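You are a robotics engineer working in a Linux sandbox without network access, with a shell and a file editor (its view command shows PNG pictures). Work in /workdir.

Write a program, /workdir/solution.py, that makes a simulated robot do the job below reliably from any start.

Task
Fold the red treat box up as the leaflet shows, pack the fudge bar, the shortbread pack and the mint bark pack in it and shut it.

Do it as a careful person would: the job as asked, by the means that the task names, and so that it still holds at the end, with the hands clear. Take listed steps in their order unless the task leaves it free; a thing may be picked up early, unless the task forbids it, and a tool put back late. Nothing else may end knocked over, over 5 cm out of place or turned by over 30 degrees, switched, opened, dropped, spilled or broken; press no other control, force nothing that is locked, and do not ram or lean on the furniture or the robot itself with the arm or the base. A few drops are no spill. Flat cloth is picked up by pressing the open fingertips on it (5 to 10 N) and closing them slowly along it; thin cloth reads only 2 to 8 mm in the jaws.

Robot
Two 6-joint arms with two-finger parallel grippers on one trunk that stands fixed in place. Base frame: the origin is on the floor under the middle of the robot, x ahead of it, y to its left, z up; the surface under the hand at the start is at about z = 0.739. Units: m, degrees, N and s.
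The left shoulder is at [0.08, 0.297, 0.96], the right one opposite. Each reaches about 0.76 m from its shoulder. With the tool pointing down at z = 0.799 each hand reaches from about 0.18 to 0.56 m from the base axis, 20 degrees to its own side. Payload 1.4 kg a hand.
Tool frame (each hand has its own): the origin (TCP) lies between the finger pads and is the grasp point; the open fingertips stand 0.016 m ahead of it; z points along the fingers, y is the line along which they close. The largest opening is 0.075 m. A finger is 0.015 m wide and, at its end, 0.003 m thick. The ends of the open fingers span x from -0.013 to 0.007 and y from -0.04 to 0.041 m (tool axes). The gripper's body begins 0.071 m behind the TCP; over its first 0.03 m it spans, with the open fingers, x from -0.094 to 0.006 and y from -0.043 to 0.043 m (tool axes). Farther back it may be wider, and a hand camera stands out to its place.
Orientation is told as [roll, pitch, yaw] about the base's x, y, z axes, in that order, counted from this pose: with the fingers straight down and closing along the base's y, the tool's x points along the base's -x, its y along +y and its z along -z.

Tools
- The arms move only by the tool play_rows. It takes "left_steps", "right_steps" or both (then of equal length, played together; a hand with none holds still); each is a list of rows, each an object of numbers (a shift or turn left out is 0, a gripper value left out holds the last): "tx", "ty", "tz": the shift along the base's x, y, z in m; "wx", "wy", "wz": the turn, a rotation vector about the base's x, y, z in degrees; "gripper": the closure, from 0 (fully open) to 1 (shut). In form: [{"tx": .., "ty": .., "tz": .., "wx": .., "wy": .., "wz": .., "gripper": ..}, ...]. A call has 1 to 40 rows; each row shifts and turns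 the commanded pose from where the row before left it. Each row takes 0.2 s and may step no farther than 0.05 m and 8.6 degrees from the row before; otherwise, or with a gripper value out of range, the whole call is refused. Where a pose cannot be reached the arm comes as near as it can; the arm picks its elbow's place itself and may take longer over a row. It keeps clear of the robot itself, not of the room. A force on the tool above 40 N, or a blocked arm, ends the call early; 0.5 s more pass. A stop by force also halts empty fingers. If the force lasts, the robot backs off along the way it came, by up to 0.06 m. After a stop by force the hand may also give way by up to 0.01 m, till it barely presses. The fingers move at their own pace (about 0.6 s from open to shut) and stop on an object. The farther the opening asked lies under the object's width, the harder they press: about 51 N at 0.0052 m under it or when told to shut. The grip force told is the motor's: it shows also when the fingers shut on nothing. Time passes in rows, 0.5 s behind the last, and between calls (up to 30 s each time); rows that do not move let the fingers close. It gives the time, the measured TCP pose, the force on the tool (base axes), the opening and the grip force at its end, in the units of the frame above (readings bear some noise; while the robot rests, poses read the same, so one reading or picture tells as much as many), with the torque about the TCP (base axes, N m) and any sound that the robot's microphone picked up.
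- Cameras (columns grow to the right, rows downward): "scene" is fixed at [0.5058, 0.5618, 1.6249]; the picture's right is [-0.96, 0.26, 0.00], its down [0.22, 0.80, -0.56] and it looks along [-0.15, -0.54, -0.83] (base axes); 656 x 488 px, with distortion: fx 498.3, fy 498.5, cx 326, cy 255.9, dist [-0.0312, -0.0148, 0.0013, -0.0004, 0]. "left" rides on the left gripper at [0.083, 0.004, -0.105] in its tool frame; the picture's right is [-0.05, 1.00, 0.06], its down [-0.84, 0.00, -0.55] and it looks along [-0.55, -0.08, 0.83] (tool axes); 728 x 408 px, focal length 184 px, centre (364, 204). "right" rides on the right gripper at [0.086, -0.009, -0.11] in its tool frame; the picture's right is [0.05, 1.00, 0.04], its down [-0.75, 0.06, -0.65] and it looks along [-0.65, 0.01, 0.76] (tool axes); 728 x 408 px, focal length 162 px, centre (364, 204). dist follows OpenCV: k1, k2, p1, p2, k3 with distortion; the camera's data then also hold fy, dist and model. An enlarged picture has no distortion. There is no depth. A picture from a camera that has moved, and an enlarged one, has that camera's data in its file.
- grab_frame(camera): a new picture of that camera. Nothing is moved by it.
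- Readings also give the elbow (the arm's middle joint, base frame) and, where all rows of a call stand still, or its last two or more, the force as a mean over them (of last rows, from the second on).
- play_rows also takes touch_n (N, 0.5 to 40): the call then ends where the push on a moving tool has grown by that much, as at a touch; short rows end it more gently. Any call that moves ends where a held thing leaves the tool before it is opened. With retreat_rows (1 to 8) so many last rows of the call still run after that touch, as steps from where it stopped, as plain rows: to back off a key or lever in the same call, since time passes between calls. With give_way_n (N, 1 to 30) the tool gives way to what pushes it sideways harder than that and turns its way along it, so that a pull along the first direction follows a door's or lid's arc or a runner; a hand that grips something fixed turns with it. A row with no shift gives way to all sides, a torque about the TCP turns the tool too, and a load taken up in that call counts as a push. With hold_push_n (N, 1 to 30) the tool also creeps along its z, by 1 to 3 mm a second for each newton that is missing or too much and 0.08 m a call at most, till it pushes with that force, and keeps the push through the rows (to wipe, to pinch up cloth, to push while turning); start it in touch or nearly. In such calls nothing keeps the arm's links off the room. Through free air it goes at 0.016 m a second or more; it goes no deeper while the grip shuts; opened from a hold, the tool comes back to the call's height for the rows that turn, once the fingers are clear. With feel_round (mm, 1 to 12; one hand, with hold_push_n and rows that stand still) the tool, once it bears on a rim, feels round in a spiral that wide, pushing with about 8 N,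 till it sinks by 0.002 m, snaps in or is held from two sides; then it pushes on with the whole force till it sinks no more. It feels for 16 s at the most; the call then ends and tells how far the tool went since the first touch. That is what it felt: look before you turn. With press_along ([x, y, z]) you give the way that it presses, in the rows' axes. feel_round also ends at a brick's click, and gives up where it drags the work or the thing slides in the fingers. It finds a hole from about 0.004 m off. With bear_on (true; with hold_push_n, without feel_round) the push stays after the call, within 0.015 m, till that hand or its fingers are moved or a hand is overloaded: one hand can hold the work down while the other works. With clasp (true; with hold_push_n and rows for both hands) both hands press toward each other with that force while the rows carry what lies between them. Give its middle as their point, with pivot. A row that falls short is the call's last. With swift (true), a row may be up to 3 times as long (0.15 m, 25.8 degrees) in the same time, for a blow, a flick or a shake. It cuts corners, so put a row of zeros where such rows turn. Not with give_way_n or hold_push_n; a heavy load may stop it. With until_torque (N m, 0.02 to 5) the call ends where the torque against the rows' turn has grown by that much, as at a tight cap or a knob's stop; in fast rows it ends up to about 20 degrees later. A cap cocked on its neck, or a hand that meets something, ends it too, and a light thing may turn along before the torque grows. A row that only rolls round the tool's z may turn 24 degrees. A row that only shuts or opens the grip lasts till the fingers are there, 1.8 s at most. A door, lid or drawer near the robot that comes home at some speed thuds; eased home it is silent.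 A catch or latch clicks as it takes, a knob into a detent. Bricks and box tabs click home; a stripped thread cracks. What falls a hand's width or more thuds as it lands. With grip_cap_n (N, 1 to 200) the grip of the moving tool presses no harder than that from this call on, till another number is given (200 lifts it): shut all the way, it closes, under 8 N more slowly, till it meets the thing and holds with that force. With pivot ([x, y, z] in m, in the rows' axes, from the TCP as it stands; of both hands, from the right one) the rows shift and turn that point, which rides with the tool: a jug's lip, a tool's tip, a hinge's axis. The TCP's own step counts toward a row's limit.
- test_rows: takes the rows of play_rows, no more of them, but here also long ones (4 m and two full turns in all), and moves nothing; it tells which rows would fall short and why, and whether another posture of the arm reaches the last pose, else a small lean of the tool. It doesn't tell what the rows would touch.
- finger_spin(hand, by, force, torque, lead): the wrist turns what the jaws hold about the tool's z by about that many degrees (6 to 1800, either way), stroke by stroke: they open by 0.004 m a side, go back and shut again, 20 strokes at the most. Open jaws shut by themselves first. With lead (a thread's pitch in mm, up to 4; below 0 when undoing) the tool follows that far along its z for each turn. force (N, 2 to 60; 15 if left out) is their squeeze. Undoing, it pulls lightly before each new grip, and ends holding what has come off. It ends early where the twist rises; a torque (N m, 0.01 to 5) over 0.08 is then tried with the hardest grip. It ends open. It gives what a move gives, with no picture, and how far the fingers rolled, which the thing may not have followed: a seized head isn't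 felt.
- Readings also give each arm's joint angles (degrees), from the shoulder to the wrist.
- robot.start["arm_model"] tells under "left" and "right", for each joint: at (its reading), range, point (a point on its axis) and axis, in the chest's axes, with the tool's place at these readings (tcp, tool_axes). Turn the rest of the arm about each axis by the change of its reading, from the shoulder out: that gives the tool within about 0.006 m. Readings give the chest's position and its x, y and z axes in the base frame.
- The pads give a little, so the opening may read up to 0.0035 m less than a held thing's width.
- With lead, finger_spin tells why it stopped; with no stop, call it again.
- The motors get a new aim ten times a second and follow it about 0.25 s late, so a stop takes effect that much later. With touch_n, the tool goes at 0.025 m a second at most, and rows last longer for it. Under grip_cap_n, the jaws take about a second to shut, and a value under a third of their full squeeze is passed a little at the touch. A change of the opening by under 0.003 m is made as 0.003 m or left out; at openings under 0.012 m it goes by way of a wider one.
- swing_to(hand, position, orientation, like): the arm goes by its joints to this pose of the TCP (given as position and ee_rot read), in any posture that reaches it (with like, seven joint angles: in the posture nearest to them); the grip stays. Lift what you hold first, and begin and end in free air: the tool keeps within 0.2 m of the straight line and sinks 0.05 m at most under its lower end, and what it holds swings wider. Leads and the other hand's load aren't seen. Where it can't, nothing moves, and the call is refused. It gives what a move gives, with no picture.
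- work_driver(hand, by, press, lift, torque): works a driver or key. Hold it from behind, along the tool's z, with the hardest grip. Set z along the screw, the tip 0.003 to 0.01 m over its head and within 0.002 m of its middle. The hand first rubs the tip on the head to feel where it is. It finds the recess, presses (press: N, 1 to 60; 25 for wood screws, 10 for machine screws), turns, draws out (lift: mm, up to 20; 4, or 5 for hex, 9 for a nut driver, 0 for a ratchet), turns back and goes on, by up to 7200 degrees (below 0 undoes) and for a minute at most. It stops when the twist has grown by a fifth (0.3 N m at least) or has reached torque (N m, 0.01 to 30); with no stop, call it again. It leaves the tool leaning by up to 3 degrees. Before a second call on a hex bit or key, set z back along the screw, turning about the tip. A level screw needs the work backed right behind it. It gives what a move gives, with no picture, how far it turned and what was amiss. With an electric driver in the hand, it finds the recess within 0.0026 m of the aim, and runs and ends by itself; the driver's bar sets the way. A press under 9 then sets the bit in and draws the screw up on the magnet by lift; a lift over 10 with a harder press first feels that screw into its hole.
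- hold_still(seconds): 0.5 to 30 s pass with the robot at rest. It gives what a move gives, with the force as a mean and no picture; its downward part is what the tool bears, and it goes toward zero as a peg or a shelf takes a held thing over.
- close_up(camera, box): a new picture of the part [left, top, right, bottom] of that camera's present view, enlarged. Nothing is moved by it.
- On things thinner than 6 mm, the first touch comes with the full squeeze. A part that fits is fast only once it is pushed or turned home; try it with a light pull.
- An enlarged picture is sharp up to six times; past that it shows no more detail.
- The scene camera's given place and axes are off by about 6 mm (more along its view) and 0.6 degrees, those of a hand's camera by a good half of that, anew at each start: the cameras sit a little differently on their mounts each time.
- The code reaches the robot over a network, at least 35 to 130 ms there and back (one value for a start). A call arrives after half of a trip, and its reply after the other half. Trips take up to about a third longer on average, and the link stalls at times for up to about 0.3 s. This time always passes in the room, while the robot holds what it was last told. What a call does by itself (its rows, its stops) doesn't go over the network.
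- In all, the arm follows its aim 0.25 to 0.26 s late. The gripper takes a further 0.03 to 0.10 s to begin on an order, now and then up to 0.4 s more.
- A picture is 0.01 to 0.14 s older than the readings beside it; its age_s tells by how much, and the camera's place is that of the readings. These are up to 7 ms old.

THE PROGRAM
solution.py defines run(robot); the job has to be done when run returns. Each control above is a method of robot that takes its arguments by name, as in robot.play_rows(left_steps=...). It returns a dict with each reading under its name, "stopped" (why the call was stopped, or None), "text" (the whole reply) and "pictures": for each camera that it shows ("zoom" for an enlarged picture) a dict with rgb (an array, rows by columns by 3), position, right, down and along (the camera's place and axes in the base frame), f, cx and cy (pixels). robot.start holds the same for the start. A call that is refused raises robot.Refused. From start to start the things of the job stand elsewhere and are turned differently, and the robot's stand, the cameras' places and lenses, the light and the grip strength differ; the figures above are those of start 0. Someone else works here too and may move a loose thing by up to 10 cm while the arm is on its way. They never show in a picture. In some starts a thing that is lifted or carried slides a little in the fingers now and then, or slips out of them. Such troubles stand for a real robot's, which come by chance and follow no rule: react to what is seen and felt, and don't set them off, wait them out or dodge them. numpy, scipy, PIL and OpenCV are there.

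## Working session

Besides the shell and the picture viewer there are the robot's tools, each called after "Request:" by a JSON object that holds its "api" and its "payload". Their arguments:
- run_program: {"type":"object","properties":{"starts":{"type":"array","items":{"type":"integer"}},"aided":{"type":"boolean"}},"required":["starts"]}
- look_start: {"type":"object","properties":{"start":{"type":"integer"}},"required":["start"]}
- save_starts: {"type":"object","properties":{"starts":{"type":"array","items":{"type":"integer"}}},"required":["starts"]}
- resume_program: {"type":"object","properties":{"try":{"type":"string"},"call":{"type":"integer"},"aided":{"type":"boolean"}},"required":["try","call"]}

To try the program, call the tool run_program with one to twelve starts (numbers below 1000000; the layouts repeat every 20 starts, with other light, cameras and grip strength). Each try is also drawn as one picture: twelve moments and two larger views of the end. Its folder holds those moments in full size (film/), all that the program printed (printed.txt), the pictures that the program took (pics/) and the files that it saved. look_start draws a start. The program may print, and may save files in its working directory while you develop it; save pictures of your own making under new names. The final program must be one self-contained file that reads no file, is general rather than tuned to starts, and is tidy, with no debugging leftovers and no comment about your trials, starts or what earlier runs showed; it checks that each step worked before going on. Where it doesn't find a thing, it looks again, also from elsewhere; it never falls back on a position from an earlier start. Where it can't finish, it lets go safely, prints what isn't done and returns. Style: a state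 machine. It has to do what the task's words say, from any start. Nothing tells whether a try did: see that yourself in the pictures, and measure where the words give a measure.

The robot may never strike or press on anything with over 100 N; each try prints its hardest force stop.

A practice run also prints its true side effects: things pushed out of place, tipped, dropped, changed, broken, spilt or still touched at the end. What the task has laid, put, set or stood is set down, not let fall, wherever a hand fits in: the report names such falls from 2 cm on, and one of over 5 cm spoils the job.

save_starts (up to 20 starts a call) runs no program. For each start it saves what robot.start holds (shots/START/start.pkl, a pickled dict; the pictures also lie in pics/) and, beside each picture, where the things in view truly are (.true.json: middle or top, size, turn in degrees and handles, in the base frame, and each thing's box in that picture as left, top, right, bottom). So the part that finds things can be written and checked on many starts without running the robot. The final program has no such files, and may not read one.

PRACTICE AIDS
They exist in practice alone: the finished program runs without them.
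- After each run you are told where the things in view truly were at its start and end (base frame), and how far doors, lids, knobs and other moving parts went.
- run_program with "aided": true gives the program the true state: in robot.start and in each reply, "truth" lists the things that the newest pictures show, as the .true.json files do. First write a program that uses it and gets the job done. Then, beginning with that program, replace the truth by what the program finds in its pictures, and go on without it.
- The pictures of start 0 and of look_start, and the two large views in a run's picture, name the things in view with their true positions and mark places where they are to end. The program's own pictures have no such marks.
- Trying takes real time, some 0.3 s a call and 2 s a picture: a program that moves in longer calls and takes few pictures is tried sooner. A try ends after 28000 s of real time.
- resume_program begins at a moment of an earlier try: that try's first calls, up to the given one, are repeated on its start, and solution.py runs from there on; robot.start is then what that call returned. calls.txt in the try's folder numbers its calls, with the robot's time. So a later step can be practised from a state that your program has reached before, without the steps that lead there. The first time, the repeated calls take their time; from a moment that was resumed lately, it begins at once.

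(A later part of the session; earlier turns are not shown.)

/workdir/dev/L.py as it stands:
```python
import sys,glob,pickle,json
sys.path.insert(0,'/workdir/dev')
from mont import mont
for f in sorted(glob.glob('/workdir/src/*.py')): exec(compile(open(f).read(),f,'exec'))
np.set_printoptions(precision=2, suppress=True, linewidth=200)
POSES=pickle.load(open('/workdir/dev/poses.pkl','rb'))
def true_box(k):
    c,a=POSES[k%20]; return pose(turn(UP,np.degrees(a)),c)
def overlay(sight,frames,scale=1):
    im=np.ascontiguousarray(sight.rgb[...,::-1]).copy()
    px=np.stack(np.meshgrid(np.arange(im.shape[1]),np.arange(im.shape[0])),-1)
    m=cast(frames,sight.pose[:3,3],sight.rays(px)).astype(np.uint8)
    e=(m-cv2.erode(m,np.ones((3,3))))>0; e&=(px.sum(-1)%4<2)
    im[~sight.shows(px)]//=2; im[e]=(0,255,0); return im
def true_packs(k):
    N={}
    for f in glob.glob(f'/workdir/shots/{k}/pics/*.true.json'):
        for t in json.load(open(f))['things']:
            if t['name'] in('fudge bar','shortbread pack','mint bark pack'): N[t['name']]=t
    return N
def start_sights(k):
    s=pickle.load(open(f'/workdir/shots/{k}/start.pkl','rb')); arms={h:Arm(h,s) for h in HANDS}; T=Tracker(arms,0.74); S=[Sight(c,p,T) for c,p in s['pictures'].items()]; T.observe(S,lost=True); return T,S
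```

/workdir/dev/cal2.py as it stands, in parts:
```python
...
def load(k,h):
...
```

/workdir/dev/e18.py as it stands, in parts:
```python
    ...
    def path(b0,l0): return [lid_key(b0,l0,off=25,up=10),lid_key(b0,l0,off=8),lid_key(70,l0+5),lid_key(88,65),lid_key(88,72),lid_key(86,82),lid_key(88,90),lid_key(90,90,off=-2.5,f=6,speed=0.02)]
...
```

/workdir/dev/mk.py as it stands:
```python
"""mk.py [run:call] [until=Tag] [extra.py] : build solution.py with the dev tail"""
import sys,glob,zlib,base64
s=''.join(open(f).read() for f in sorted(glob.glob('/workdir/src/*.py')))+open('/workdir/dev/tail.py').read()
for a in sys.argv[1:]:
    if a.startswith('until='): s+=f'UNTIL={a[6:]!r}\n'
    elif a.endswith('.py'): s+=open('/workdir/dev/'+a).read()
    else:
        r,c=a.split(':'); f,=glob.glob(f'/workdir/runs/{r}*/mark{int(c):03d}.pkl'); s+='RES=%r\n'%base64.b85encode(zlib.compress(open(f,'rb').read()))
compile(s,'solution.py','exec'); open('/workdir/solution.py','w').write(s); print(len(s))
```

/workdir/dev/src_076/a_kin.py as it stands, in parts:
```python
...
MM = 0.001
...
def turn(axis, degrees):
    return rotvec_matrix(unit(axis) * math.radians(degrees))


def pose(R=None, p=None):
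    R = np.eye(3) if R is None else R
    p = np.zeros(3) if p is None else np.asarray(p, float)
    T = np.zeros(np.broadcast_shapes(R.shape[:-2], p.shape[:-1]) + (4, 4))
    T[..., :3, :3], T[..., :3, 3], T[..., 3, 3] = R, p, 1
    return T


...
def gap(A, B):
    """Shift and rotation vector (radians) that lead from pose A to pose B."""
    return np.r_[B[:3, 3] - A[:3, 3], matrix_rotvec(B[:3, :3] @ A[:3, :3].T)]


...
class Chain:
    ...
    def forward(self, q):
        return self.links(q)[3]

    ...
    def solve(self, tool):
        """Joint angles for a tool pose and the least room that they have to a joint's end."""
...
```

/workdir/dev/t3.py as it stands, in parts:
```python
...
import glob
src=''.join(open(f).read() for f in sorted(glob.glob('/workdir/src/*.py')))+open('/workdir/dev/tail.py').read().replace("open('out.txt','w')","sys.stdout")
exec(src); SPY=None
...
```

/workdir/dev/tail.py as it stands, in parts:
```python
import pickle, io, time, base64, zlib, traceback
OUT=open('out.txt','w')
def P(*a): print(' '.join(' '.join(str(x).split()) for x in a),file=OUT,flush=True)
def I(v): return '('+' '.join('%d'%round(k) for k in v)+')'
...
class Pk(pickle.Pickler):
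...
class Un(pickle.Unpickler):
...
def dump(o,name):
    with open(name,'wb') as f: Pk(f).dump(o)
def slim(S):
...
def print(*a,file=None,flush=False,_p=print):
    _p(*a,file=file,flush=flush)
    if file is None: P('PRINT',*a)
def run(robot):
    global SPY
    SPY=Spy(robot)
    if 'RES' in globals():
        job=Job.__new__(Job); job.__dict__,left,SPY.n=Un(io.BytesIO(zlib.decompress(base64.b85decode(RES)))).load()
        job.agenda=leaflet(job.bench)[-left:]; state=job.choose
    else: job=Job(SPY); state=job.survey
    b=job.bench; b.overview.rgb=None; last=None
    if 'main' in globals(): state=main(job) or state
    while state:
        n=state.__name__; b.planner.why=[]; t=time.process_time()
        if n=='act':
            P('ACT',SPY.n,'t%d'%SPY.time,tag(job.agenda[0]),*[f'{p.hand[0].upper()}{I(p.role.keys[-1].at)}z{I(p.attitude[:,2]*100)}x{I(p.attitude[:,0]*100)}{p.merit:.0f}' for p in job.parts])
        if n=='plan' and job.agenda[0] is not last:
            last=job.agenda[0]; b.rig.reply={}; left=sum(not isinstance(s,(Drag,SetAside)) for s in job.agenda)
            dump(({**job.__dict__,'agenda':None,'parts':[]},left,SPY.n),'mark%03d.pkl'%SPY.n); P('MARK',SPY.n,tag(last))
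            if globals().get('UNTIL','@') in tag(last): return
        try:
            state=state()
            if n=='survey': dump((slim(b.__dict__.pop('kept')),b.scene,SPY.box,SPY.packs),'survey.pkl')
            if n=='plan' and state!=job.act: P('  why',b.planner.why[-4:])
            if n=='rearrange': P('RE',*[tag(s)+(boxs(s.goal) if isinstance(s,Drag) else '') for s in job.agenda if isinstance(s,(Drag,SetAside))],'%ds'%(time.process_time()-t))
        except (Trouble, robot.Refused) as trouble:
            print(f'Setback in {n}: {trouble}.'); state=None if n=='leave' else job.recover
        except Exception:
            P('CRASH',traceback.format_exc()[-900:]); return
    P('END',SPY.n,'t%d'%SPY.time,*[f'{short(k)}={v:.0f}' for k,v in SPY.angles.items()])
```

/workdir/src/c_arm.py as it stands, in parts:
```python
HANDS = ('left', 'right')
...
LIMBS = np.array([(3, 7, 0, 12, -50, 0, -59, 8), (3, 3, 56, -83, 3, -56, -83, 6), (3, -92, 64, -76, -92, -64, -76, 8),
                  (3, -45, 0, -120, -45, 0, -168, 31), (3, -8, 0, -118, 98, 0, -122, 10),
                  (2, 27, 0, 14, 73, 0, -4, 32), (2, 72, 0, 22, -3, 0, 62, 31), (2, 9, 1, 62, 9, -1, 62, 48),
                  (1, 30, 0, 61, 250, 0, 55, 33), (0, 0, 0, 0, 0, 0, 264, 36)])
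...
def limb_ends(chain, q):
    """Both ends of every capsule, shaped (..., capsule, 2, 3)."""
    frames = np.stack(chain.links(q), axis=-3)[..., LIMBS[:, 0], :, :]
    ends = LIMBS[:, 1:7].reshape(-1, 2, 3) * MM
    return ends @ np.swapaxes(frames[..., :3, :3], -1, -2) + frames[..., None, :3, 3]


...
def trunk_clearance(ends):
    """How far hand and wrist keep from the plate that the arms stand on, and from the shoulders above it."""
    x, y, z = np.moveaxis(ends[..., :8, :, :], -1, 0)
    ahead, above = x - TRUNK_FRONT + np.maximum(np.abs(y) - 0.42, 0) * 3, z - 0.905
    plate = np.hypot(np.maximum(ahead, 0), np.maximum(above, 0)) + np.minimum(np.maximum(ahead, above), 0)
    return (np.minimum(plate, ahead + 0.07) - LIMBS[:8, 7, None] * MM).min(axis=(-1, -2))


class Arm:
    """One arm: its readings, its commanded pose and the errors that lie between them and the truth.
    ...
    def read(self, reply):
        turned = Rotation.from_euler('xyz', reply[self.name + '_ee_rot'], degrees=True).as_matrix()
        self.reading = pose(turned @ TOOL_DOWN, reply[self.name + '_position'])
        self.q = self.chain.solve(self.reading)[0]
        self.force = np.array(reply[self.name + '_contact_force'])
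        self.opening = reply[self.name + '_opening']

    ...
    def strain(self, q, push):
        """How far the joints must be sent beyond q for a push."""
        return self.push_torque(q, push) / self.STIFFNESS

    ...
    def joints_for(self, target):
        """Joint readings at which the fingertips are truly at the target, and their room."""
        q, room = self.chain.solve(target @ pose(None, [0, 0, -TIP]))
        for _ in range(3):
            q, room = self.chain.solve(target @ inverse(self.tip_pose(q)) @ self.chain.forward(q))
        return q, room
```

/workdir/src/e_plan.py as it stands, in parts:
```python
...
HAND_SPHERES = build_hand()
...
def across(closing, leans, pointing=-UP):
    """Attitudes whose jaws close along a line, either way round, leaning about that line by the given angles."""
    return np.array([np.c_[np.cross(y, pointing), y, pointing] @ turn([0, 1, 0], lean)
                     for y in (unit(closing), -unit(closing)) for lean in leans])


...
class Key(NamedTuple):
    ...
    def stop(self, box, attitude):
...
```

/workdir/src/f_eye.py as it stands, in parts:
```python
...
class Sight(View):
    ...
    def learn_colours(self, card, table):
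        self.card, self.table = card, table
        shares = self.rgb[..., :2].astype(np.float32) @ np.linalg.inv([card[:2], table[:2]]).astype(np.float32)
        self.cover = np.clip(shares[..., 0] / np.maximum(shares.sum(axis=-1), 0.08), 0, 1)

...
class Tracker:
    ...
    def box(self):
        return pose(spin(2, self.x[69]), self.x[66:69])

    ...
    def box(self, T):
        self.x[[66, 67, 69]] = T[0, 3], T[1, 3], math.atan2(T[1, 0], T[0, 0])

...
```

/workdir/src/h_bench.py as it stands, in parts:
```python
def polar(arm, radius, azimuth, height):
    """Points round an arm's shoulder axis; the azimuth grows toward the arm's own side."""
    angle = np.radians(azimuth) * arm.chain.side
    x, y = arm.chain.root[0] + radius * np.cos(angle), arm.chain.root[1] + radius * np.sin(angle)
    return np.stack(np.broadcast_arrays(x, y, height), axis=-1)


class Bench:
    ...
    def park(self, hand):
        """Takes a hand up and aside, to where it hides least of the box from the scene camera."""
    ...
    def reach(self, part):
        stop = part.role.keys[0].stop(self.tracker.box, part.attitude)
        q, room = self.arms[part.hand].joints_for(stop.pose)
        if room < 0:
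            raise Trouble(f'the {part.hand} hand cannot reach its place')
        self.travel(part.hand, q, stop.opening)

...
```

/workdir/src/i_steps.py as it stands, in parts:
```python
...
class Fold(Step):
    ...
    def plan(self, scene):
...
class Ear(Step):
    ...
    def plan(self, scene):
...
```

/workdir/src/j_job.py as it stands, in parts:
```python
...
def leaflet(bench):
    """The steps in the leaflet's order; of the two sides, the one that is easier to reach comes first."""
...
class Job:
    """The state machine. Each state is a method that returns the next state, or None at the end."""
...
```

```bash
cd /workdir && awk '/^MARK/{p=1} p' runs/081_start2/out.txt | cut -c1-330 | head -16; sed -n 90,97p runs/081_start2/calls.txt | cut -c1-500
```

```text
MARK 81 Fold:side+
ACT 81 t121 Fold:side+ L(66 0 2)z(0 0 -100)x(0 100 0)-0
look 87 sl 0.88 (368 203 174) 0s
do 90 L(104 0 5) e(0 0 -1) F(0 -1 -4) B(376 206 174)
NOTE ["left hand out of reach, approached as far as the arm can: row 6 (row 6: the arm would meet the robot's body; short by 0.007 m and 1.0 degrees)"]
do 91 L(110 -1 -2) e(0 0 0) F(-4 0 9)
NOTE ["left hand out of reach, approached as far as the arm can: row 1 (row 1: the arm would meet the robot's body; short by 0.013 m and 2.0 degrees)"]
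do 92 L(112 -1 -2) e(0 0 0) F(-5 0 11)
PRINT Setback in act: a hand fell short of its path.
look 96 sl 0.94 (366 205 174) side+~-1/0 0s
ACT 96 t139 Fold:side+ L(66 0 2)z(0 -17 -98)x(0 98 -17)-1
look 100 sl 0.84 (366 205 174) 0s
do 103 L(105 0 5) e(1 0 -1) F(1 1 -3) B(374 207 174)
NOTE ["left hand out of reach, approached as far as the arm can: row 6 (row 6: the arm would meet the robot's body; short by 0.009 m and 2.0 degrees)"]
do 104 L(111 -1 -2) e(0 0 0) F(-4 2 11)
NOTE ["left hand out of reach, approached as far as the arm can: row 1 (row 1: the arm would meet the robot's body; short by 0.004 m and 1.0 degrees)"]
90 134.5 s play_rows
91 136.3 s play_rows
92 137.1 s play_rows
93 138.1 s play_rows
94 139.6 s play_rows
95 139.6 s close_up
96 139.8 s grab_frame
97 141.6 s play_rows
```

```bash
cd /workdir && awk '/^MARK/{p=1} p' runs/081_start4/out.txt | cut -c1-110 | head -42; awk '/^MARK/{p=1} p' runs/081_start3/out.txt | cut -c1-110 | head -32
```

```text
MARK 80 Fold:side-
why [('right', '(-66 28 2)', '(1 0 1 1 1)', '(10 -13 8 257 112)'), ('left', '(-66 -55 2)', '(2 0 2 2 2)', '(1 
RE 0s
ACT 80 t124 Fold:side- L(-66 28 2)z(0 0 -100)x(0 -100 0)-26
look 86 sl 0.79 0.79 0.78 0.19 (259 229 -176) 1s
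do 89 L(-105 30 7) e(-1 2 0) F(-2 2 -1) B(259 230 -177)
do 90 L(-102 27 1) e(2 -1 2) F(2 1 27)
do 91 L(-102 28 0) e(-1 0 0) F(-3 2 19) o68/14 B(262 230 -177)
do 92 L(-102 29 -1) e(-1 1 0) F(-6 1 22) o68/14
do 93 L(-99 30 14) e(-1 2 -1) F(-11 -1 16) o64/9 side-=34
do 94 L(-110 31 65) e(-2 0 -2) F(0 0 -3) side-=12
look 96 sl 0.76 0.77 0.77 0.17 (263 229 -177) side-~18/12 2s
ACT 96 t158 Fold:side- L(-65 28 2)z(0 0 -100)x(0 -100 0)-24
do 100 L(-103 28 7) e(-1 0 0) F(4 -2 0)
do 101 L(-101 27 1) e(1 -1 0) F(0 2 23)
do 102 L(-97 29 1) e(2 1 0) F(-4 1 19) o66/3
do 103 L(-93 29 14) e(1 1 0) F(-7 0 19) o62/3 side-=44
do 104 L(-105 31 66) e(-2 1 -1) F(1 0 -4) side-=18
look 106 sl 0.77 0.77 0.77 0.19 (263 229 -177) side-~22/18 2s
ACT 106 t177 Fold:side- L(-64 28 2)z(0 0 -100)x(0 -100 0)-24
do 111 L(-101 30 7) e(0 2 0) F(-4 1 -2)
do 112 L(-99 29 1) e(2 1 0) F(-1 0 23)
do 113 L(-95 29 1) e(3 1 0) F(-5 1 20) o66/3
do 114 L(-90 30 13) e(1 2 0) F(-8 -1 19) o59/5 side-=52
do 115 L(-103 30 66) e(-1 1 -1) F(2 1 -3) side-=23
look 117 sl 0.80 0.79 0.80 0.19 (263 229 -177) side-~26/23 2s
ACT 117 t196 Fold:side- L(-62 28 2)z(0 0 -100)x(0 -100 0)-24
do 122 L(-98 28 6) e(2 0 -2) F(-5 4 -2)
do 123 L(-96 28 0) e(4 0 0) F(-2 2 22)
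do 124 L(-93 28 1) e(4 0 0) F(-3 0 19) o68/7
do 125 L(-88 29 13) e(3 1 0) F(-7 -1 19) o58/5 side-=59
do 126 L(-104 30 65) e(-1 1 -2) F(1 0 -3) side-=28
look 128 sl 0.82 0.82 0.82 0.18 (263 229 -177) side-~36/28 2s
ACT 128 t217 Fold:side- L(-58 28 2)z(0 0 -100)x(0 -100 0)-25
do 133 L(-94 28 7) e(2 0 -1) F(-4 2 -2)
do 134 L(-92 27 0) e(3 -1 0) F(0 0 22)
do 135 L(-91 28 1) e(1 0 0) F(-3 1 21) o63/10
do 136 L(-88 31 13) e(-5 3 1) F(-9 -1 17) o51/2 B(257 229 -177) side-=57
do 137 L(-83 34 12) e(-7 6 3) F(-8 -1 18) o41/16 B(243 226 -178) side-=52
do 138 L(-81 33 9) e(-9 2 2) F(-8 -3 22) o41/15
do 139 L(-105 35 65) e(-2 1 -2) F(1 0 -4) side-=28
look 141 sl 0.78 0.78 0.78 0.24 (244 224 -178) side-~36/28 fe-~0/-0* be-~0/0 2s
MARK 80 Fold:side-
ACT 80 t118 Fold:side- L(-66 0 2)z(0 0 -100)x(0 100 0)-0
look 86 sl 0.89 (452 338 158) 0s
do 89 L(-101 1 0) e(2 1 -6) F(-12 -7 -2) B(460 337 158)
do 90 L(-100 2 -4) e(4 2 -3) F(-1 -3 23)
do 91 L(-107 1 -3) e(-6 1 -3) F(-6 -3 19) o57/3
do 92 L(-107 -1 -3) e(-6 -1 -3) F(5 4 19) o57/2
do 93 L(-88 -1 12) e(5 -1 -8) F(-12 -2 16) o51/0 B(449 340 159)
do 94 L(-108 -3 60) e(-1 0 -7) F(1 0 -4)
look 96 sl 0.88 (441 342 159) side-~-1/0 0s
ACT 96 t149 Fold:side- L(-66 28 2)z(0 0 -100)x(0 -100 0)-1
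look 100 sl 0.93 (442 341 159) 0s
do 103 L(-105 27 7) e(-1 -1 1) F(-4 0 1)
do 104 L(-104 28 -5) e(0 0 -5) F(1 -1 24)
do 105 L(-105 28 -4) e(-4 0 -3) F(-6 -1 20) o68/16 B(451 340 159)
do 106 L(-103 28 -5) e(-2 0 -5) F(-4 0 20) o68/16
do 107 L(-85 33 14) e(7 5 -6) F(-12 -1 18) o51/0 B(435 342 158)
do 108 L(-101 33 63) e(0 0 -5) F(1 -1 -4)
look 110 sl 0.93 (427 344 158) side-~0/0 0s
ACT 110 t178 Fold:side- L(-67 0 2)z(0 -17 -98)x(0 98 -17)-1
look 114 sl 0.89 (427 344 158) 0s
do 115 L(-104 0 5) e(0 0 -1) F(11 4 0)
do 116 L(-102 1 -4) e(2 1 -3) F(4 -1 22)
do 117 L(-102 -1 -3) e(-1 -1 -2) F(-6 -2 18) o70/16
do 118 L(-101 -1 -4) e(-1 -1 -3) F(-5 0 20) o69/15
do 119 L(-87 -1 15) e(5 -1 -5) F(-12 -2 16) o53/0 B(427 344 158) side-=2
do 120 L(-105 -3 64) e(-1 -1 -3) F(0 0 -3)
look 122 sl 0.89 (420 345 158) side-~3/2 0s
ACT 122 t205 Fold:side- L(-67 0 2)z(0 -17 -98)x(0 98 -17)-1
do 127 L(-100 0 1) e(4 0 -5) F(-8 -3 -2)
do 128 L(-103 1 -4) e(1 1 -4) F(-3 -1 24)
do 129 L(-102 0 -3) e(-1 0 -3) F(-6 -3 19) o68/10
```

```bash
cd /workdir && awk '/^MARK 633/{p=1} p' runs/081_start7/out.txt | cut -c1-160 | head -22; ls runs/081_start7/pics | grep png | tail -12 | tr '\n' ' '; cat dev/mont.py; awk '/^ACT 410/{p=1} p' runs/081_start3/out.txt | grep -v '^do' | cut -c1-160 | head -9
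```

```text
MARK 633 Pack:sp
why [('left', '(295 253 75)', '(0 22 22 22 16)', '(-130 325 85 281 53)'), ('right', '(295 253 75)', '(0 22 22 22 17)', '(-115 323 31 282 -23)')]
RE SetAside:sp 0s
MARK 633 SetAside:sp
ACT 633 t1097 SetAside:sp L(140 336 97)z(64 40 -65)x(-39 -57 -73)-8
pack 639 sp 0.89 (683 196 79) err (-2 10 1) true (691 205 79)
do 642 L(301 249 12) e(1 1 -1) F(0 0 3) o72/0
do 643 L(305 249 14) e(5 0 4) F(1 -1 2)
PRINT Setback in act: the shortbread pack is not in the jaws.
look 652 slr 0.95 (384 -40 0) 0s
pack 652 sp 1.07 (720 191 78) err (-2 4 0) true (726 194 78)
why [('left', '(339 252 17)', '(2 2 0 2 2)', '(5 375 -7 264 36)'), ('right', '(339 252 75)', '(0 22 22 22 20)', '(-106 281 32 277 35)'), ('left', '(331 213 17)'
RE SetAside:sp 0s
MARK 652 Pack:sp
why [('left', '(335 233 75)', '(0 22 22 22 15)', '(-173 324 85 317 47)'), ('right', '(335 233 75)', '(0 22 22 22 15)', '(-142 333 31 318 -23)')]
RE SetAside:sp 0s
MARK 652 SetAside:sp
why [('left', '(339 252 17)', '(2 2 0 2 2)', '(5 375 -7 264 36)'), ('right', '(339 252 75)', '(0 22 22 22 20)', '(-106 281 32 277 35)'), ('left', '(331 213 17)'
RE SetAside:sp 0s
why [('left', '(339 252 17)', '(2 2 0 2 2)', '(5 375 -7 264 36)'), ('right', '(339 252 75)', '(0 22 22 22 20)', '(-106 281 32 277 35)'), ('left', '(331 213 17)'
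RE SetAside:sp 0s
why [('left', '(339 252 17)', '(2 2 0 2 2)', '(5 375 -7 264 36)'), ('right', '(339 252 75)', '(0 22 22 22 20)', '(-106 281 32 277 35)'), ('left', '(331 213 17)'
665_left.png 670_zoom.png 671_right.png 679_zoom.png 680_right.png 687_zoom.png 688_right.png 694_zoom.png 695_left.png 706_zoom.png 707_left.png 708_right.png import cv2, numpy as np, sys
def mont(ims, cols, scale=1.0, labels=None):
    h=max(i.shape[0] for i in ims); w=max(i.shape[1] for i in ims)
    rows=(len(ims)+cols-1)//cols
    out=np.zeros((rows*h,cols*w,3),np.uint8)
    for k,i in enumerate(ims):
        i=i.copy()
        if labels: cv2.putText(i,str(labels[k]),(5,25),0,0.8,(0,255,255),2)
        out[k//cols*h:k//cols*h+i.shape[0],k%cols*w:k%cols*w+i.shape[1]]=i
    if scale!=1: out=cv2.resize(out,None,fx=scale,fy=scale,interpolation=cv2.INTER_AREA)
    return out
if __name__=='__main__':
    out=sys.argv[1]; cols=int(sys.argv[2]); sc=float(sys.argv[3]); fs=sys.argv[4:]
    import os
    cv2.imwrite(out,mont([cv2.imread(f) for f in fs],cols,sc,[os.path.basename(f)[:-4] for f in fs]))
ACT 410 t755 Ear:be- R(-50 109 69)z(-20 -35 -91)x(29 -91 29)-2 L(-88 -70 24)z(0 0 -100)x(0 -100 0)-2
look 416 sl 0.87 (388 63 -173) 0s
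look 425 sr 0.55 0.55 0.56 0.09 (388 63 -173) 1s
look 427 sr 0.58 0.58 0.58 0.08 (388 63 -173) 1s
look 431 sr 0.60 0.60 0.60 0.15 (391 60 -173) 1s
look 441 sr 0.84 (389 62 -173) be-~82/83 0s
MARK 441 Fold:wing+
ACT 441 t808 Fold:wing+ R(54 218 2)z(0 0 -100)x(0 -100 0)-1
look 445 sr 0.80 0.80 0.78 0.07 (388 62 -173) 1s
```

```bash
cd /workdir && P=runs/081_start7/pics; Q=runs/081_start3/pics; ls $Q | grep png | awk -F_ '$1>440 && $1<500' | tr '\n' ' '; python3 dev/mont.py dev/a.png 2 0.8 $P/694_zoom.png $P/695_left.png
```

```text
448_zoom.png 449_right.png 456_zoom.png 457_right.png 463_zoom.png 464_left.png 472_zoom.png 473_right.png 474_zoom.png 475_right.png 478_zoom.png 479_right.png 489_zoom.png 490_right.png 493_zoom.png 494_right.png 
```

View /workdir/dev/a.png

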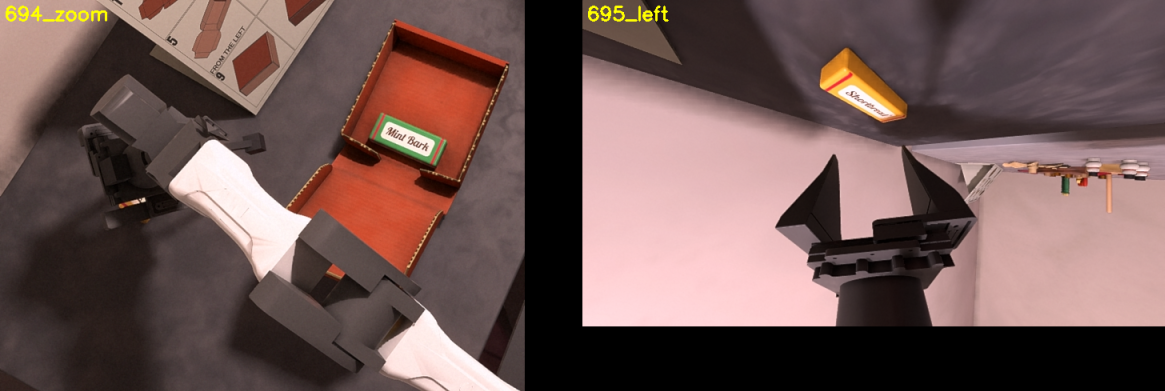

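```bash
cd /workdir && cat dev/scan.py | head -30; cat > dev/t4.py <<'E'
from L import *
s=pickle.load(open('/workdir/shots/0/start.pkl','rb')); arms={h:Arm(h,s) for h in HANDS}; a=arms['left']
for lean in (0,10,20,30,40,45,48,52):
    rs=np.arange(0.3,0.8,0.005); R=across([0,1,0],[-lean,lean]); R=R[R[:,0,2]>=-1e-6]; R=R[np.argmin(R[:,2,0]+0.01*R[:,0,0])]
    ok=[rs[a.joints_for(pose(R,polar(a,rs,0,z)))[1]>0.1] for z in (0.748,0.80)]
    print(lean,[(o.min().round(3),o.max().round(3)) if len(o) else None for o in ok],'cam z',round(((R@HAND_SPHERES[-1,:3])[2]-18)),np.degrees(a.joints_for(pose(R,polar(a,0.45,0,0.748)))[0]).round())
print(np.degrees(a.chain.low).round(),np.degrees(a.chain.high).round())
o=[]
for k in range(20):
    for n,t in true_packs(k).items():
        v=[]
        for h in HANDS:
            w=np.array(t['centre'][:2])-arms[h].chain.root[:2]; v.append((round(np.linalg.norm(w)*1000),h[0],round(np.degrees(np.arctan2(w[1],w[0]))),round((t['yaw']-np.degrees(np.arctan2(w[1],w[0]))+90)%180-90)))
        if min(v)[0]>480: o.append((min(v),f'{k}{n[0]}'))
print(*sorted(o))
E
cd dev; OMP_NUM_THREADS=1 python3 t4.py
```

```text
"""merits of all steps over box places: scan.py 'x,..' 'y,..' 'yaw,..'"""
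from mock import *
def fresh(k=1):
    W.rows=W.calls=W.pics=0; job=W.job=Job(Robot(k)); b=job.bench; b.room=Room(b.level,0.0); return b
if __name__=='__main__':
    b=fresh(); first=True
    for x,y,a in itertools.product(*[eval(s+',') for s in sys.argv[1:4]]):
        b.tracker.box=pose(turn(UP,a),[x*MM,y*MM,0.74]); sc=b.scene; o=[]; steps=[s for s in leaflet(b) if s.outcome]; tot=0
        if first: print(*[tag(s) for s in steps]); first=False
        for s in steps:
            b.planner.why=[]
            try: p=s.plan(sc); m=-sum(q.merit for q in p); o.append('%s%-2d'%(p[0].hand[0].upper(),m)); tot+=m
            except Trouble: o.append('---'); tot+=100
            sc=sc.after(s.outcome)
        print(x,'%3d'%y,a,*o,'=%d'%tot)
0 [(np.float64(0.3), np.float64(0.485)), (np.float64(0.3), np.float64(0.475))] cam z 114 [-0. 62. 59. 58. 90. -0.]
10 [(np.float64(0.3), np.float64(0.525)), (np.float64(0.3), np.float64(0.52))] cam z 96 [-0. 51. 80. 38. 90. -0.]
20 [(np.float64(0.3), np.float64(0.575)), (np.float64(0.3), np.float64(0.565))] cam z 75 [-0. 43. 97. 20. 90. -0.]
30 [(np.float64(0.3), np.float64(0.62)), (np.float64(0.3), np.float64(0.61))] cam z 50 [ -0.  37. 111.   1.  90.  -0.]
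40 [(np.float64(0.3), np.float64(0.66)), (np.float64(0.3), np.float64(0.655))] cam z 24 [ -0.  35. 123. -18.  90.  -0.]
45 [(np.float64(0.3), np.float64(0.68)), (np.float64(0.3), np.float64(0.675))] cam z 10 [ -0.  34. 128. -29.  90.  -0.]
48 [(np.float64(0.3), np.float64(0.69)), (np.float64(0.3), np.float64(0.69))] cam z 2 [ -0.  35. 131. -35.  90.  -0.]
52 [(np.float64(0.305), np.float64(0.705)), (np.float64(0.3), np.float64(0.7))] cam z -9 [ -0.  36. 134. -43.  90.  -0.]
[-148.  -88.    2.  -88.    2. -118.] [173. 118. 175.  88. 178. 118.]
((486, 'l', -5, 62), '15m') ((486, 'l', 55, 11), '2f') ((486, 'r', -21, -59), '19m') ((487, 'l', 5, 65), '18f') ((491, 'l', -6, -54), '19s') ((493, 'l', -19, -73), '1s') ((502, 'l', 4, 66), '6f') ((526, 'l', -10, 58), '13f') ((527, 'r', -2, 11), '1m') ((529, 'l', -2, -58), '0s') ((532, 'r', 7, 52), '9m') ((553, 'l', 56, 37), '8m') ((558, 'l', 22, -85), '14s') ((601, 'l', -17, 80), '11f') ((603, 'r', -6, 28), '6m') ((616, 'l', 23, -64), '9f') ((625, 'r', 22, -12), '3f') ((628, 'l', 35, -8), '3s') ((638, 'l', -9, 88), '7s') ((679, 'r', 18, 19), '8s') ((686, 'l', 6, -50), '10m') ((698, 'l', -20, 51), '13s')
```

```bash
cd /workdir && cat > dev/M.py <<'E'
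"""offline: load marks of real runs"""
import sys,io,glob
sys.path.insert(0,'/workdir/dev')
src=''.join(open(f).read() for f in sorted(glob.glob('/workdir/src/*.py')))+open('/workdir/dev/tail.py').read().replace("open('out.txt','w')","sys.stdout").replace("if file is None: P('PRINT',*a)","pass").replace("with open(name,'wb') as f: Pk(f).dump(o)","pass")
exec(src); SPY=None
np.set_printoptions(precision=2, suppress=True, linewidth=200)
def load(r,name): f,=glob.glob(f'/workdir/runs/{r}/{name}.pkl'); return Un(open(f,'rb')).load()
def mark(r,n):
    job=Job.__new__(Job); job.__dict__,left,_=load(r,'mark%03d'%n); job.agenda=leaflet(job.bench)[-left:]; return job
def fat(S):
    for s in S: s.rgb=cv2.imdecode(s.rgb,1); s.free=s.free.astype(np.float32); s.learn_colours(s.card,s.table)
    return S
E
cat > dev/t5.py <<'E'
from M import *
job=mark('081_start2',81); b=job.bench; s=job.agenda[0]; p,=s.plan(b.scene); a=b.arms[p.hand]; print(a.chain.root)
for k in p.role.keys[:2]:
    st=k.stop(b.tracker.box,p.attitude); q,_=a.joints_for(st.pose); c=q+a.strain(q,st.push)
    for x in (q,c): E=limb_ends(a.chain,x); print(np.degrees(x).round(),a.chain.forward(x)[:3,3].round(3),trunk_clearance(E).round(3))
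print((E*1000).round().reshape(-1,6))
E
cd dev; OMP_NUM_THREADS=1 python3 t5.py; ls; grep -l test_rows *.py
```

```text
[0.06 0.3  0.96]
[ 11.   6. 137.  42.  91.  93.] [0.27 0.22 0.82] 0.056
[ 11.   6. 137.  42.  91.  93.] [0.27 0.22 0.82] 0.056
[ 12.  14. 150.  13.  92.  94.] [0.27 0.22 0.76] 0.041
[ 12.  17. 152.  12.  97.  95.] [0.26 0.24 0.74] 0.031
[[ 255.  232.  726.  261.  279.  804.]
 [ 199.  230.  821.  311.  217.  820.]
 [ 202.  325.  826.  329.  311.  826.]
 [ 260.  266.  864.  259.  260.  911.]
 [ 256.  230.  857.  244.  125.  847.]
 [ 286.  254.  923.  331.  244.  904.]
 [ 330.  245.  930.  257.  260.  971.]
 [ 269.  258.  971.  269.  256.  971.]
 [ 221.  267. 1195.  257.  260.  978.]
 [  80.  296.  960.  157.  280. 1212.]]
L.py
M.py
a.png
all.sh
all.txt
b.png
body.pkl
brief.py
cal1.pkl
cal1.py
cal11.pkl
cal12.pkl
cal18.pkl
cal2.py
cal3.py
cal4.py
calvals.py
colfit.py
dry.py
e1.py
e10.py
e11.py
e12.py
e13.py
e14.py
e15.py
e16.py
e17.py
e18.py
e19.py
e2.py
e20.py
e3.py
e4.py
e5.py
e6.py
e7.py
e8.py
e9.py
ed.py
folds.py
fr.py
fr2.py
geo.py
go.sh
m0.png
m1.png
mk.py
mock.py
mont.py
old_arm.py
old_kin.py
outline.py
p1.py
p2.py
p3.py
plot.py
poses.pkl
probe.py
rect.py
scan.py
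show.sh
sol_072.py
src_076
src_v1
sum.sh
t.py
t2.py
t3.py
t4.py
t5.py
tail.py
tail0.py
touch.py
v1.py
v2.py
v3.py
v4.py
why.py
x0.py
x1.py
e20.py
e7.py
probe.py
```

```bash
cd /workdir && ls runs/081_start2/film; python3 - <<'E'
import cv2,glob
f=sorted(glob.glob('/workdir/runs/081_start2/film/*.png')); im=cv2.imread(f[7]); print(im.shape); cv2.imwrite('/workdir/dev/a.png',im)
E
```

```text
00_0s.png
01_21s.png
02_33s.png
03_57s.png
04_70s.png
05_97s.png
06_108s.png
07_133s.png
08_150s.png
09_177s.png
10_198s.png
11_228s.png
(400, 640, 3)
```

View /workdir/dev/a.png

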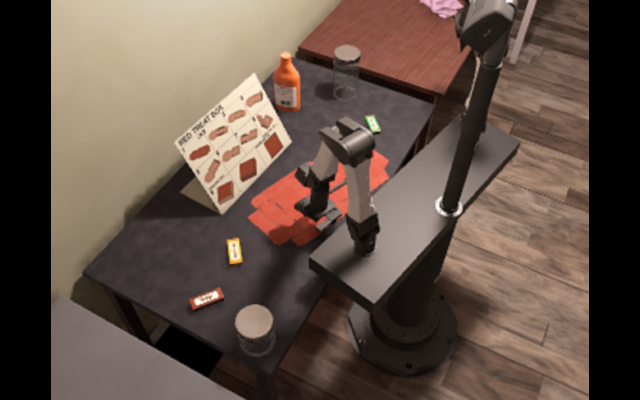

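```bash
cd /workdir && cat dev/e20.py; python3 -c "
import pickle;d=pickle.load(open('dev/body.pkl','rb'));print(type(d),len(d));print(str(d[0])[:600] if isinstance(d,(list,tuple)) else list(d)[:5])"; ls runs | head -80 | tr '\n' ' '; ls runs/073*
```

```text
def main(job):
    b=job.bench; a=b.arms['left']
    def row(A,B): return dict(zip(('tx','ty','tz','wx','wy','wz'),(gap(A,B)*np.repeat([1,57.29578],3)).tolist()))
    for y,lean,z in itertools.product((0.12,0.23),(25,35,50),(0.75,0.77,0.8,0.84)):
        R=turn([0,1,0],-lean)@turn(UP,-90)@TOOL_DOWN; T1=pose(R,[0.45,y,z]); T2=pose(R,[0.1,y,z])
        t=SPY.r.test_rows(left_steps=[{'tx':0.0},row(a.commanded,T1),row(T1,T2)],right_steps=[{'ty':-0.2},{'tx':0.0},{'tx':0.0}])['text']
        m=re.search(r'row 3: ([^;]*); short by ([\d.]+) m',t)
        if m:
            E=limb_ends(a.chain,a.chain.solve(pose(R,[0.1+float(m[2]),y,z]))[0]); e=E[:8].reshape(-1,3); r=np.repeat(LIMBS[:8,7],2)*MM; i=(e[:,0]-r).argmin()
            P('probe',y,lean,z,m[1][-14:],'x%.3f'%(0.1+float(m[2])),'cl%.0f'%(trunk_clearance(E)*1000),I(e[i]*1000),r[i])
        else: P(t[:100])
<class 'tuple'> 2
[[[ 216.42396262 -131.35329662  753.42983066]
  [ 286.51762655  -98.07606907  733.94895791]
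  [ 297.99497733  -72.15985161  819.51542384]
  ...
  [ 270.84566014  -17.13287208  977.28064792]
  [ 270.84566014  -17.13287208  977.28064792]
  [ 170.68262522 -151.49376055 1165.79992567]]

 [[ 221.21686487   -2.97398976  797.56747404]
  [ 171.53644353  -46.62209742  842.58634158]
  [ 189.98061345    5.6769941   913.64700314]
  ...
  [ 238.43929426   82.78068376 1036.00989697]
  [ 238.43929426   82.78068376 1036.00989697]
  [ 123.41380247  222.66168996 1211.58734524]]

 [[ 244.00571581   55.8613094   
002_start5 003_start3 004_start8 005_start1 006_start1 006_start11 006_start12 006_start18 007_start1 008_start1 009_start1 010_start1 011_start1 012_start1 013_start1 014_start1 015_start1 016_start1 017_start1 018_start1 019_start1 020_start1 021_start1 021_start16 022_start1 023_start1 024_start1 025_start1 026_start1 027_start1 028_start1 029_start1 030_start1 031_start1 032_start1 033_start1 034_start1 035_start1 036_start1 037_start1 038_start1 039_start1 040_start1 041_start1 042_start1 043_start1 044_start1 045_start1 046_start1 047_start1 048_start1 049_start1 050_start1 051_start1 052_start1 053_start1 054_start1 055_start1 056_start1 057_start1 058_start1 059_start1 060_start1 061_start1 062_start1 063_start1 064_start1 065_start1 066_start1 067_start1 068_start1 069_start1 070_start1 071_start1 072_start1 074_start2 074_start3 074_start30 074_start36 074_start8 ls: cannot access 'runs/073*': No such file or directory
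```

```bash
cd /workdir && cat > dev/x2.py <<'E'
def main(job):
    b=job.bench; a=b.arms['left']; p,=job.agenda[0].plan(b.scene); b.park('right'); b.reach(p)
    def row(A,B): return dict(zip(('tx','ty','tz','wx','wy','wz'),(gap(A,B)*np.repeat([1,57.29578],3)).tolist()))
    R0=b.tracker.box[:3,:3]@p.attitude
    for y,lean,z in itertools.product((0.1,0.24,0.4),(0,25),(0.72,0.74,0.77,0.82)):
        R=turn([1,0,0],lean)@R0; T1=pose(R,[0.4,y,z]); T2=pose(R,[0.1,y,z])
        t=SPY.r.test_rows(left_steps=[{'tx':0.1},row(pose(None,[0.1,0,0])@a.commanded,T1),row(T1,T2)])['text']
        m=re.search(r'row 3: ([^;]*); short by ([\d.]+) m',t)
        if m:
            q=a.chain.solve(pose(R,[0.1+float(m[2]),y,z]))[0]; E=limb_ends(a.chain,q); e=E[:8].reshape(-1,3); r=np.repeat(LIMBS[:8,7],2)*MM; i=(e[:,0]-r).argmin()
            P('probe',y,lean,z,m[1][-14:],'x%.3f'%(0.1+float(m[2])),'cl%.0f'%(trunk_clearance(E)*1000),I(e[i]*1000),I(np.degrees(q)))
        else: P(t[:100])
    P(I(b.arms['right'].reading[:3,3]*1000))
    return lambda:None
E
python3 dev/mk.py 081_start2:81 x2.py
```

```text
187325
```

Request:
{"api": "resume_program", "payload": {"try": "081_start2", "call": 81, "aided": true}}

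```text
start 2: the program ran to its end; ended at 133 s after 28 calls; force stops 0; side effects: none; picture: runs/082_start2/film.png
truly, at the start (base frame, m): red treat box middle [0.376, 0.206, 0.74], turned 174.0 degrees; fudge bar middle [0.338, 0.698, 0.749], turned -114.0 degrees; red treat box inside top [0.375, 0.204, 0.742], turned 174.0 degrees; shortbread pack middle [0.401, 0.523, 0.748], turned -37.0 degrees; mint bark pack middle [0.435, -0.249, 0.748], turned 144.0 degrees; red treat box right lid wing middle [0.251, -0.013, 0.74], turned to 0.0 degrees (shut 90.0, open 0.0); red treat box lid middle [0.352, -0.02, 0.74], turned to 0.0 degrees (shut 90.0, open 0.0); red treat box right back ear middle [0.253, 0.103, 0.74], turned to 0.0 degrees (shut 90.0, open 0.0); red treat box back wall middle [0.364, 0.09, 0.74], turned to -0.0 degrees (shut 90.0, open 0.0); red treat box right front ear middle [0.277, 0.334, 0.74], turned to -0.0 degrees (shut 90.0, open 0.0); red treat box lid flap middle [0.341, -0.126, 0.74], turned to 0.0 degrees (shut 90.0, open 0.0); red treat box wall top middle [0.391, 0.349, 0.74], turned to -0.0 degrees (shut 90.0, open 0.0); red treat box front wall middle [0.388, 0.322, 0.74], turned to -0.0 degrees (shut 90.0, open 0.0); red treat box left lid wing middle [0.452, -0.034, 0.74], turned to 0.0 degrees (shut 90.0, open 0.0); red treat box inner wall middle [0.394, 0.377, 0.74], turned to 0.0 degrees (shut 90.0, open 0.0); red treat box right side middle [0.265, 0.218, 0.74], turned to 0.0 degrees (shut 90.0, open 0.0)
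truly, at the end (base frame, m): red treat box middle [0.376, 0.206, 0.74], turned 174.0 degrees; fudge bar middle [0.338, 0.698, 0.749], turned -114.0 degrees; red treat box inside top [0.375, 0.204, 0.742], turned 174.0 degrees; shortbread pack middle [0.401, 0.523, 0.748], turned -37.0 degrees; mint bark pack middle [0.435, -0.249, 0.748], turned 144.0 degrees; red treat box right side middle [0.265, 0.218, 0.74], turned to 0.0 degrees (shut 90.0, open 0.0); red treat box right front ear middle [0.277, 0.334, 0.74], turned to -0.0 degrees (shut 90.0, open 0.0); red treat box right back ear middle [0.253, 0.103, 0.74], turned to 0.0 degrees (shut 90.0, open 0.0); red treat box front wall middle [0.388, 0.322, 0.74], turned to -0.0 degrees (shut 90.0, open 0.0); red treat box back wall middle [0.364, 0.09, 0.74], turned to -0.0 degrees (shut 90.0, open 0.0); red treat box wall top middle [0.391, 0.349, 0.74], turned to -0.0 degrees (shut 90.0, open 0.0); red treat box inner wall middle [0.394, 0.377, 0.74], turned to 0.0 degrees (shut 90.0, open 0.0); red treat box left side middle [0.486, 0.194, 0.74], turned to 0.0 degrees (shut 90.0, open 0.0); red treat box right lid wing middle [0.251, -0.013, 0.74], turned to 0.0 degrees (shut 90.0, open 0.0); red treat box left front ear middle [0.498, 0.311, 0.74], turned to -0.0 degrees (shut 90.0, open 0.0); red treat box left back ear middle [0.474, 0.079, 0.74], turned to 0.0 degrees (shut 90.0, open 0.0)
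truly, parts that move: red treat box right lid wing turns from 90 (shut) to 0 (open) degrees: 0 at the start, 0 to 0 on the way, 0 at the end; red treat box lid turns from 90 (shut) to 0 (open) degrees: 0 at the start, 0 to 0 on the way, 0 at the end; red treat box right back ear turns from 90 (shut) to 0 (open) degrees: 0 at the start, 0 to 0 on the way, 0 at the end; red treat box back wall turns from 90 (shut) to 0 (open) degrees: -0 at the start, -0 to -0 on the way, -0 at the end; red treat box right front ear turns from 90 (shut) to 0 (open) degrees: -0 at the start, -0 to -0 on the way, -0 at the end; red treat box lid flap turns from 90 (shut) to 0 (open) degrees: 0 at the start, 0 to 0 on the way, 0 at the end; red treat box wall top turns from 90 (shut) to 0 (open) degrees: -0 at the start, -0 to -0 on the way, -0 at the end; red treat box front wall turns from 90 (shut) to 0 (open) degrees: -0 at the start, -0 to -0 on the way, -0 at the end
```

```bash
cd /workdir && cut -c1-150 runs/082*/out.txt
```

```text
probe 0.1 0 0.72 the shoulder) x0.286 cl62 (232 198 796) (34 32 134 14 90 118)
probe 0.1 0 0.74 the shoulder) x0.287 cl63 (233 198 816) (34 28 133 19 90 118)
probe 0.1 0 0.77 the shoulder) x0.287 cl63 (233 198 846) (34 22 132 26 90 118)
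probe 0.1 0 0.82 the shoulder) x0.287 cl63 (233 198 896) (34 13 129 38 90 118)
left hand would fall short: row 2, 3 (row 2: joint 6 at its end (1 is at the shoulder); short by 0.0
left hand would fall short: row 2, 3 (row 2: joint 6 at its end (1 is at the shoulder); short by 0.0
left hand would fall short: row 2, 3 (row 2: joint 6 at its end (1 is at the shoulder); short by 0.0
left hand would fall short: row 2, 3 (row 2: joint 6 at its end (1 is at the shoulder); short by 0.0
probe 0.24 0 0.72 e robot's body x0.208 cl-16 (154 338 796) (6 20 164 -4 90 90)
probe 0.24 0 0.74 e robot's body x0.228 cl4 (174 338 816) (5 14 159 7 90 90)
probe 0.24 0 0.77 e robot's body x0.228 cl4 (174 338 846) (5 4 157 19 90 90)
probe 0.24 0 0.82 e robot's body x0.221 cl-3 (167 338 896) (6 -11 154 37 90 90)
probe 0.24 25 0.72 e robot's body x0.225 cl1 (171 297 830) (28 24 151 17 112 115)
probe 0.24 25 0.74 e robot's body x0.228 cl4 (174 297 850) (28 19 150 23 112 114)
probe 0.24 25 0.77 e robot's body x0.228 cl4 (174 297 880) (28 11 149 33 112 114)
probe 0.24 25 0.82 e robot's body x0.222 cl-2 (168 297 930) (29 -2 145 49 112 115)
probe 0.4 0 0.72 e robot's body x0.208 cl-16 (154 498 796) (-43 25 151 4 90 41)
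probe 0.4 0 0.74 e robot's body x0.227 cl3 (173 498 816) (-40 21 147 12 90 44)
probe 0.4 0 0.77 e robot's body x0.228 cl4 (174 498 846) (-40 13 146 21 90 44)
probe 0.4 0 0.82 e robot's body x0.220 cl-4 (166 498 896) (-41 1 143 36 90 43)
probe 0.4 25 0.72 e robot's body x0.225 cl1 (171 457 830) (-22 20 160 -10 113 60)
probe 0.4 25 0.74 e robot's body x0.227 cl3 (173 457 850) (-22 13 159 -2 113 60)
probe 0.4 25 0.77 e robot's body x0.228 cl4 (174 457 880) (-22 3 157 9 113 60)
probe 0.4 25 0.82 e robot's body x0.222 cl-2 (168 457 930) (-23 -11 153 27 113 59)
(267 -530 1037)
END 85 t130 flap=0 lid=0 wing+=0 inner=0 fe+=-0 top=-0 wing-=0 front=-0 fe-=-0 side+=0 side-=0 be+=0 back=-0 be-=0
```

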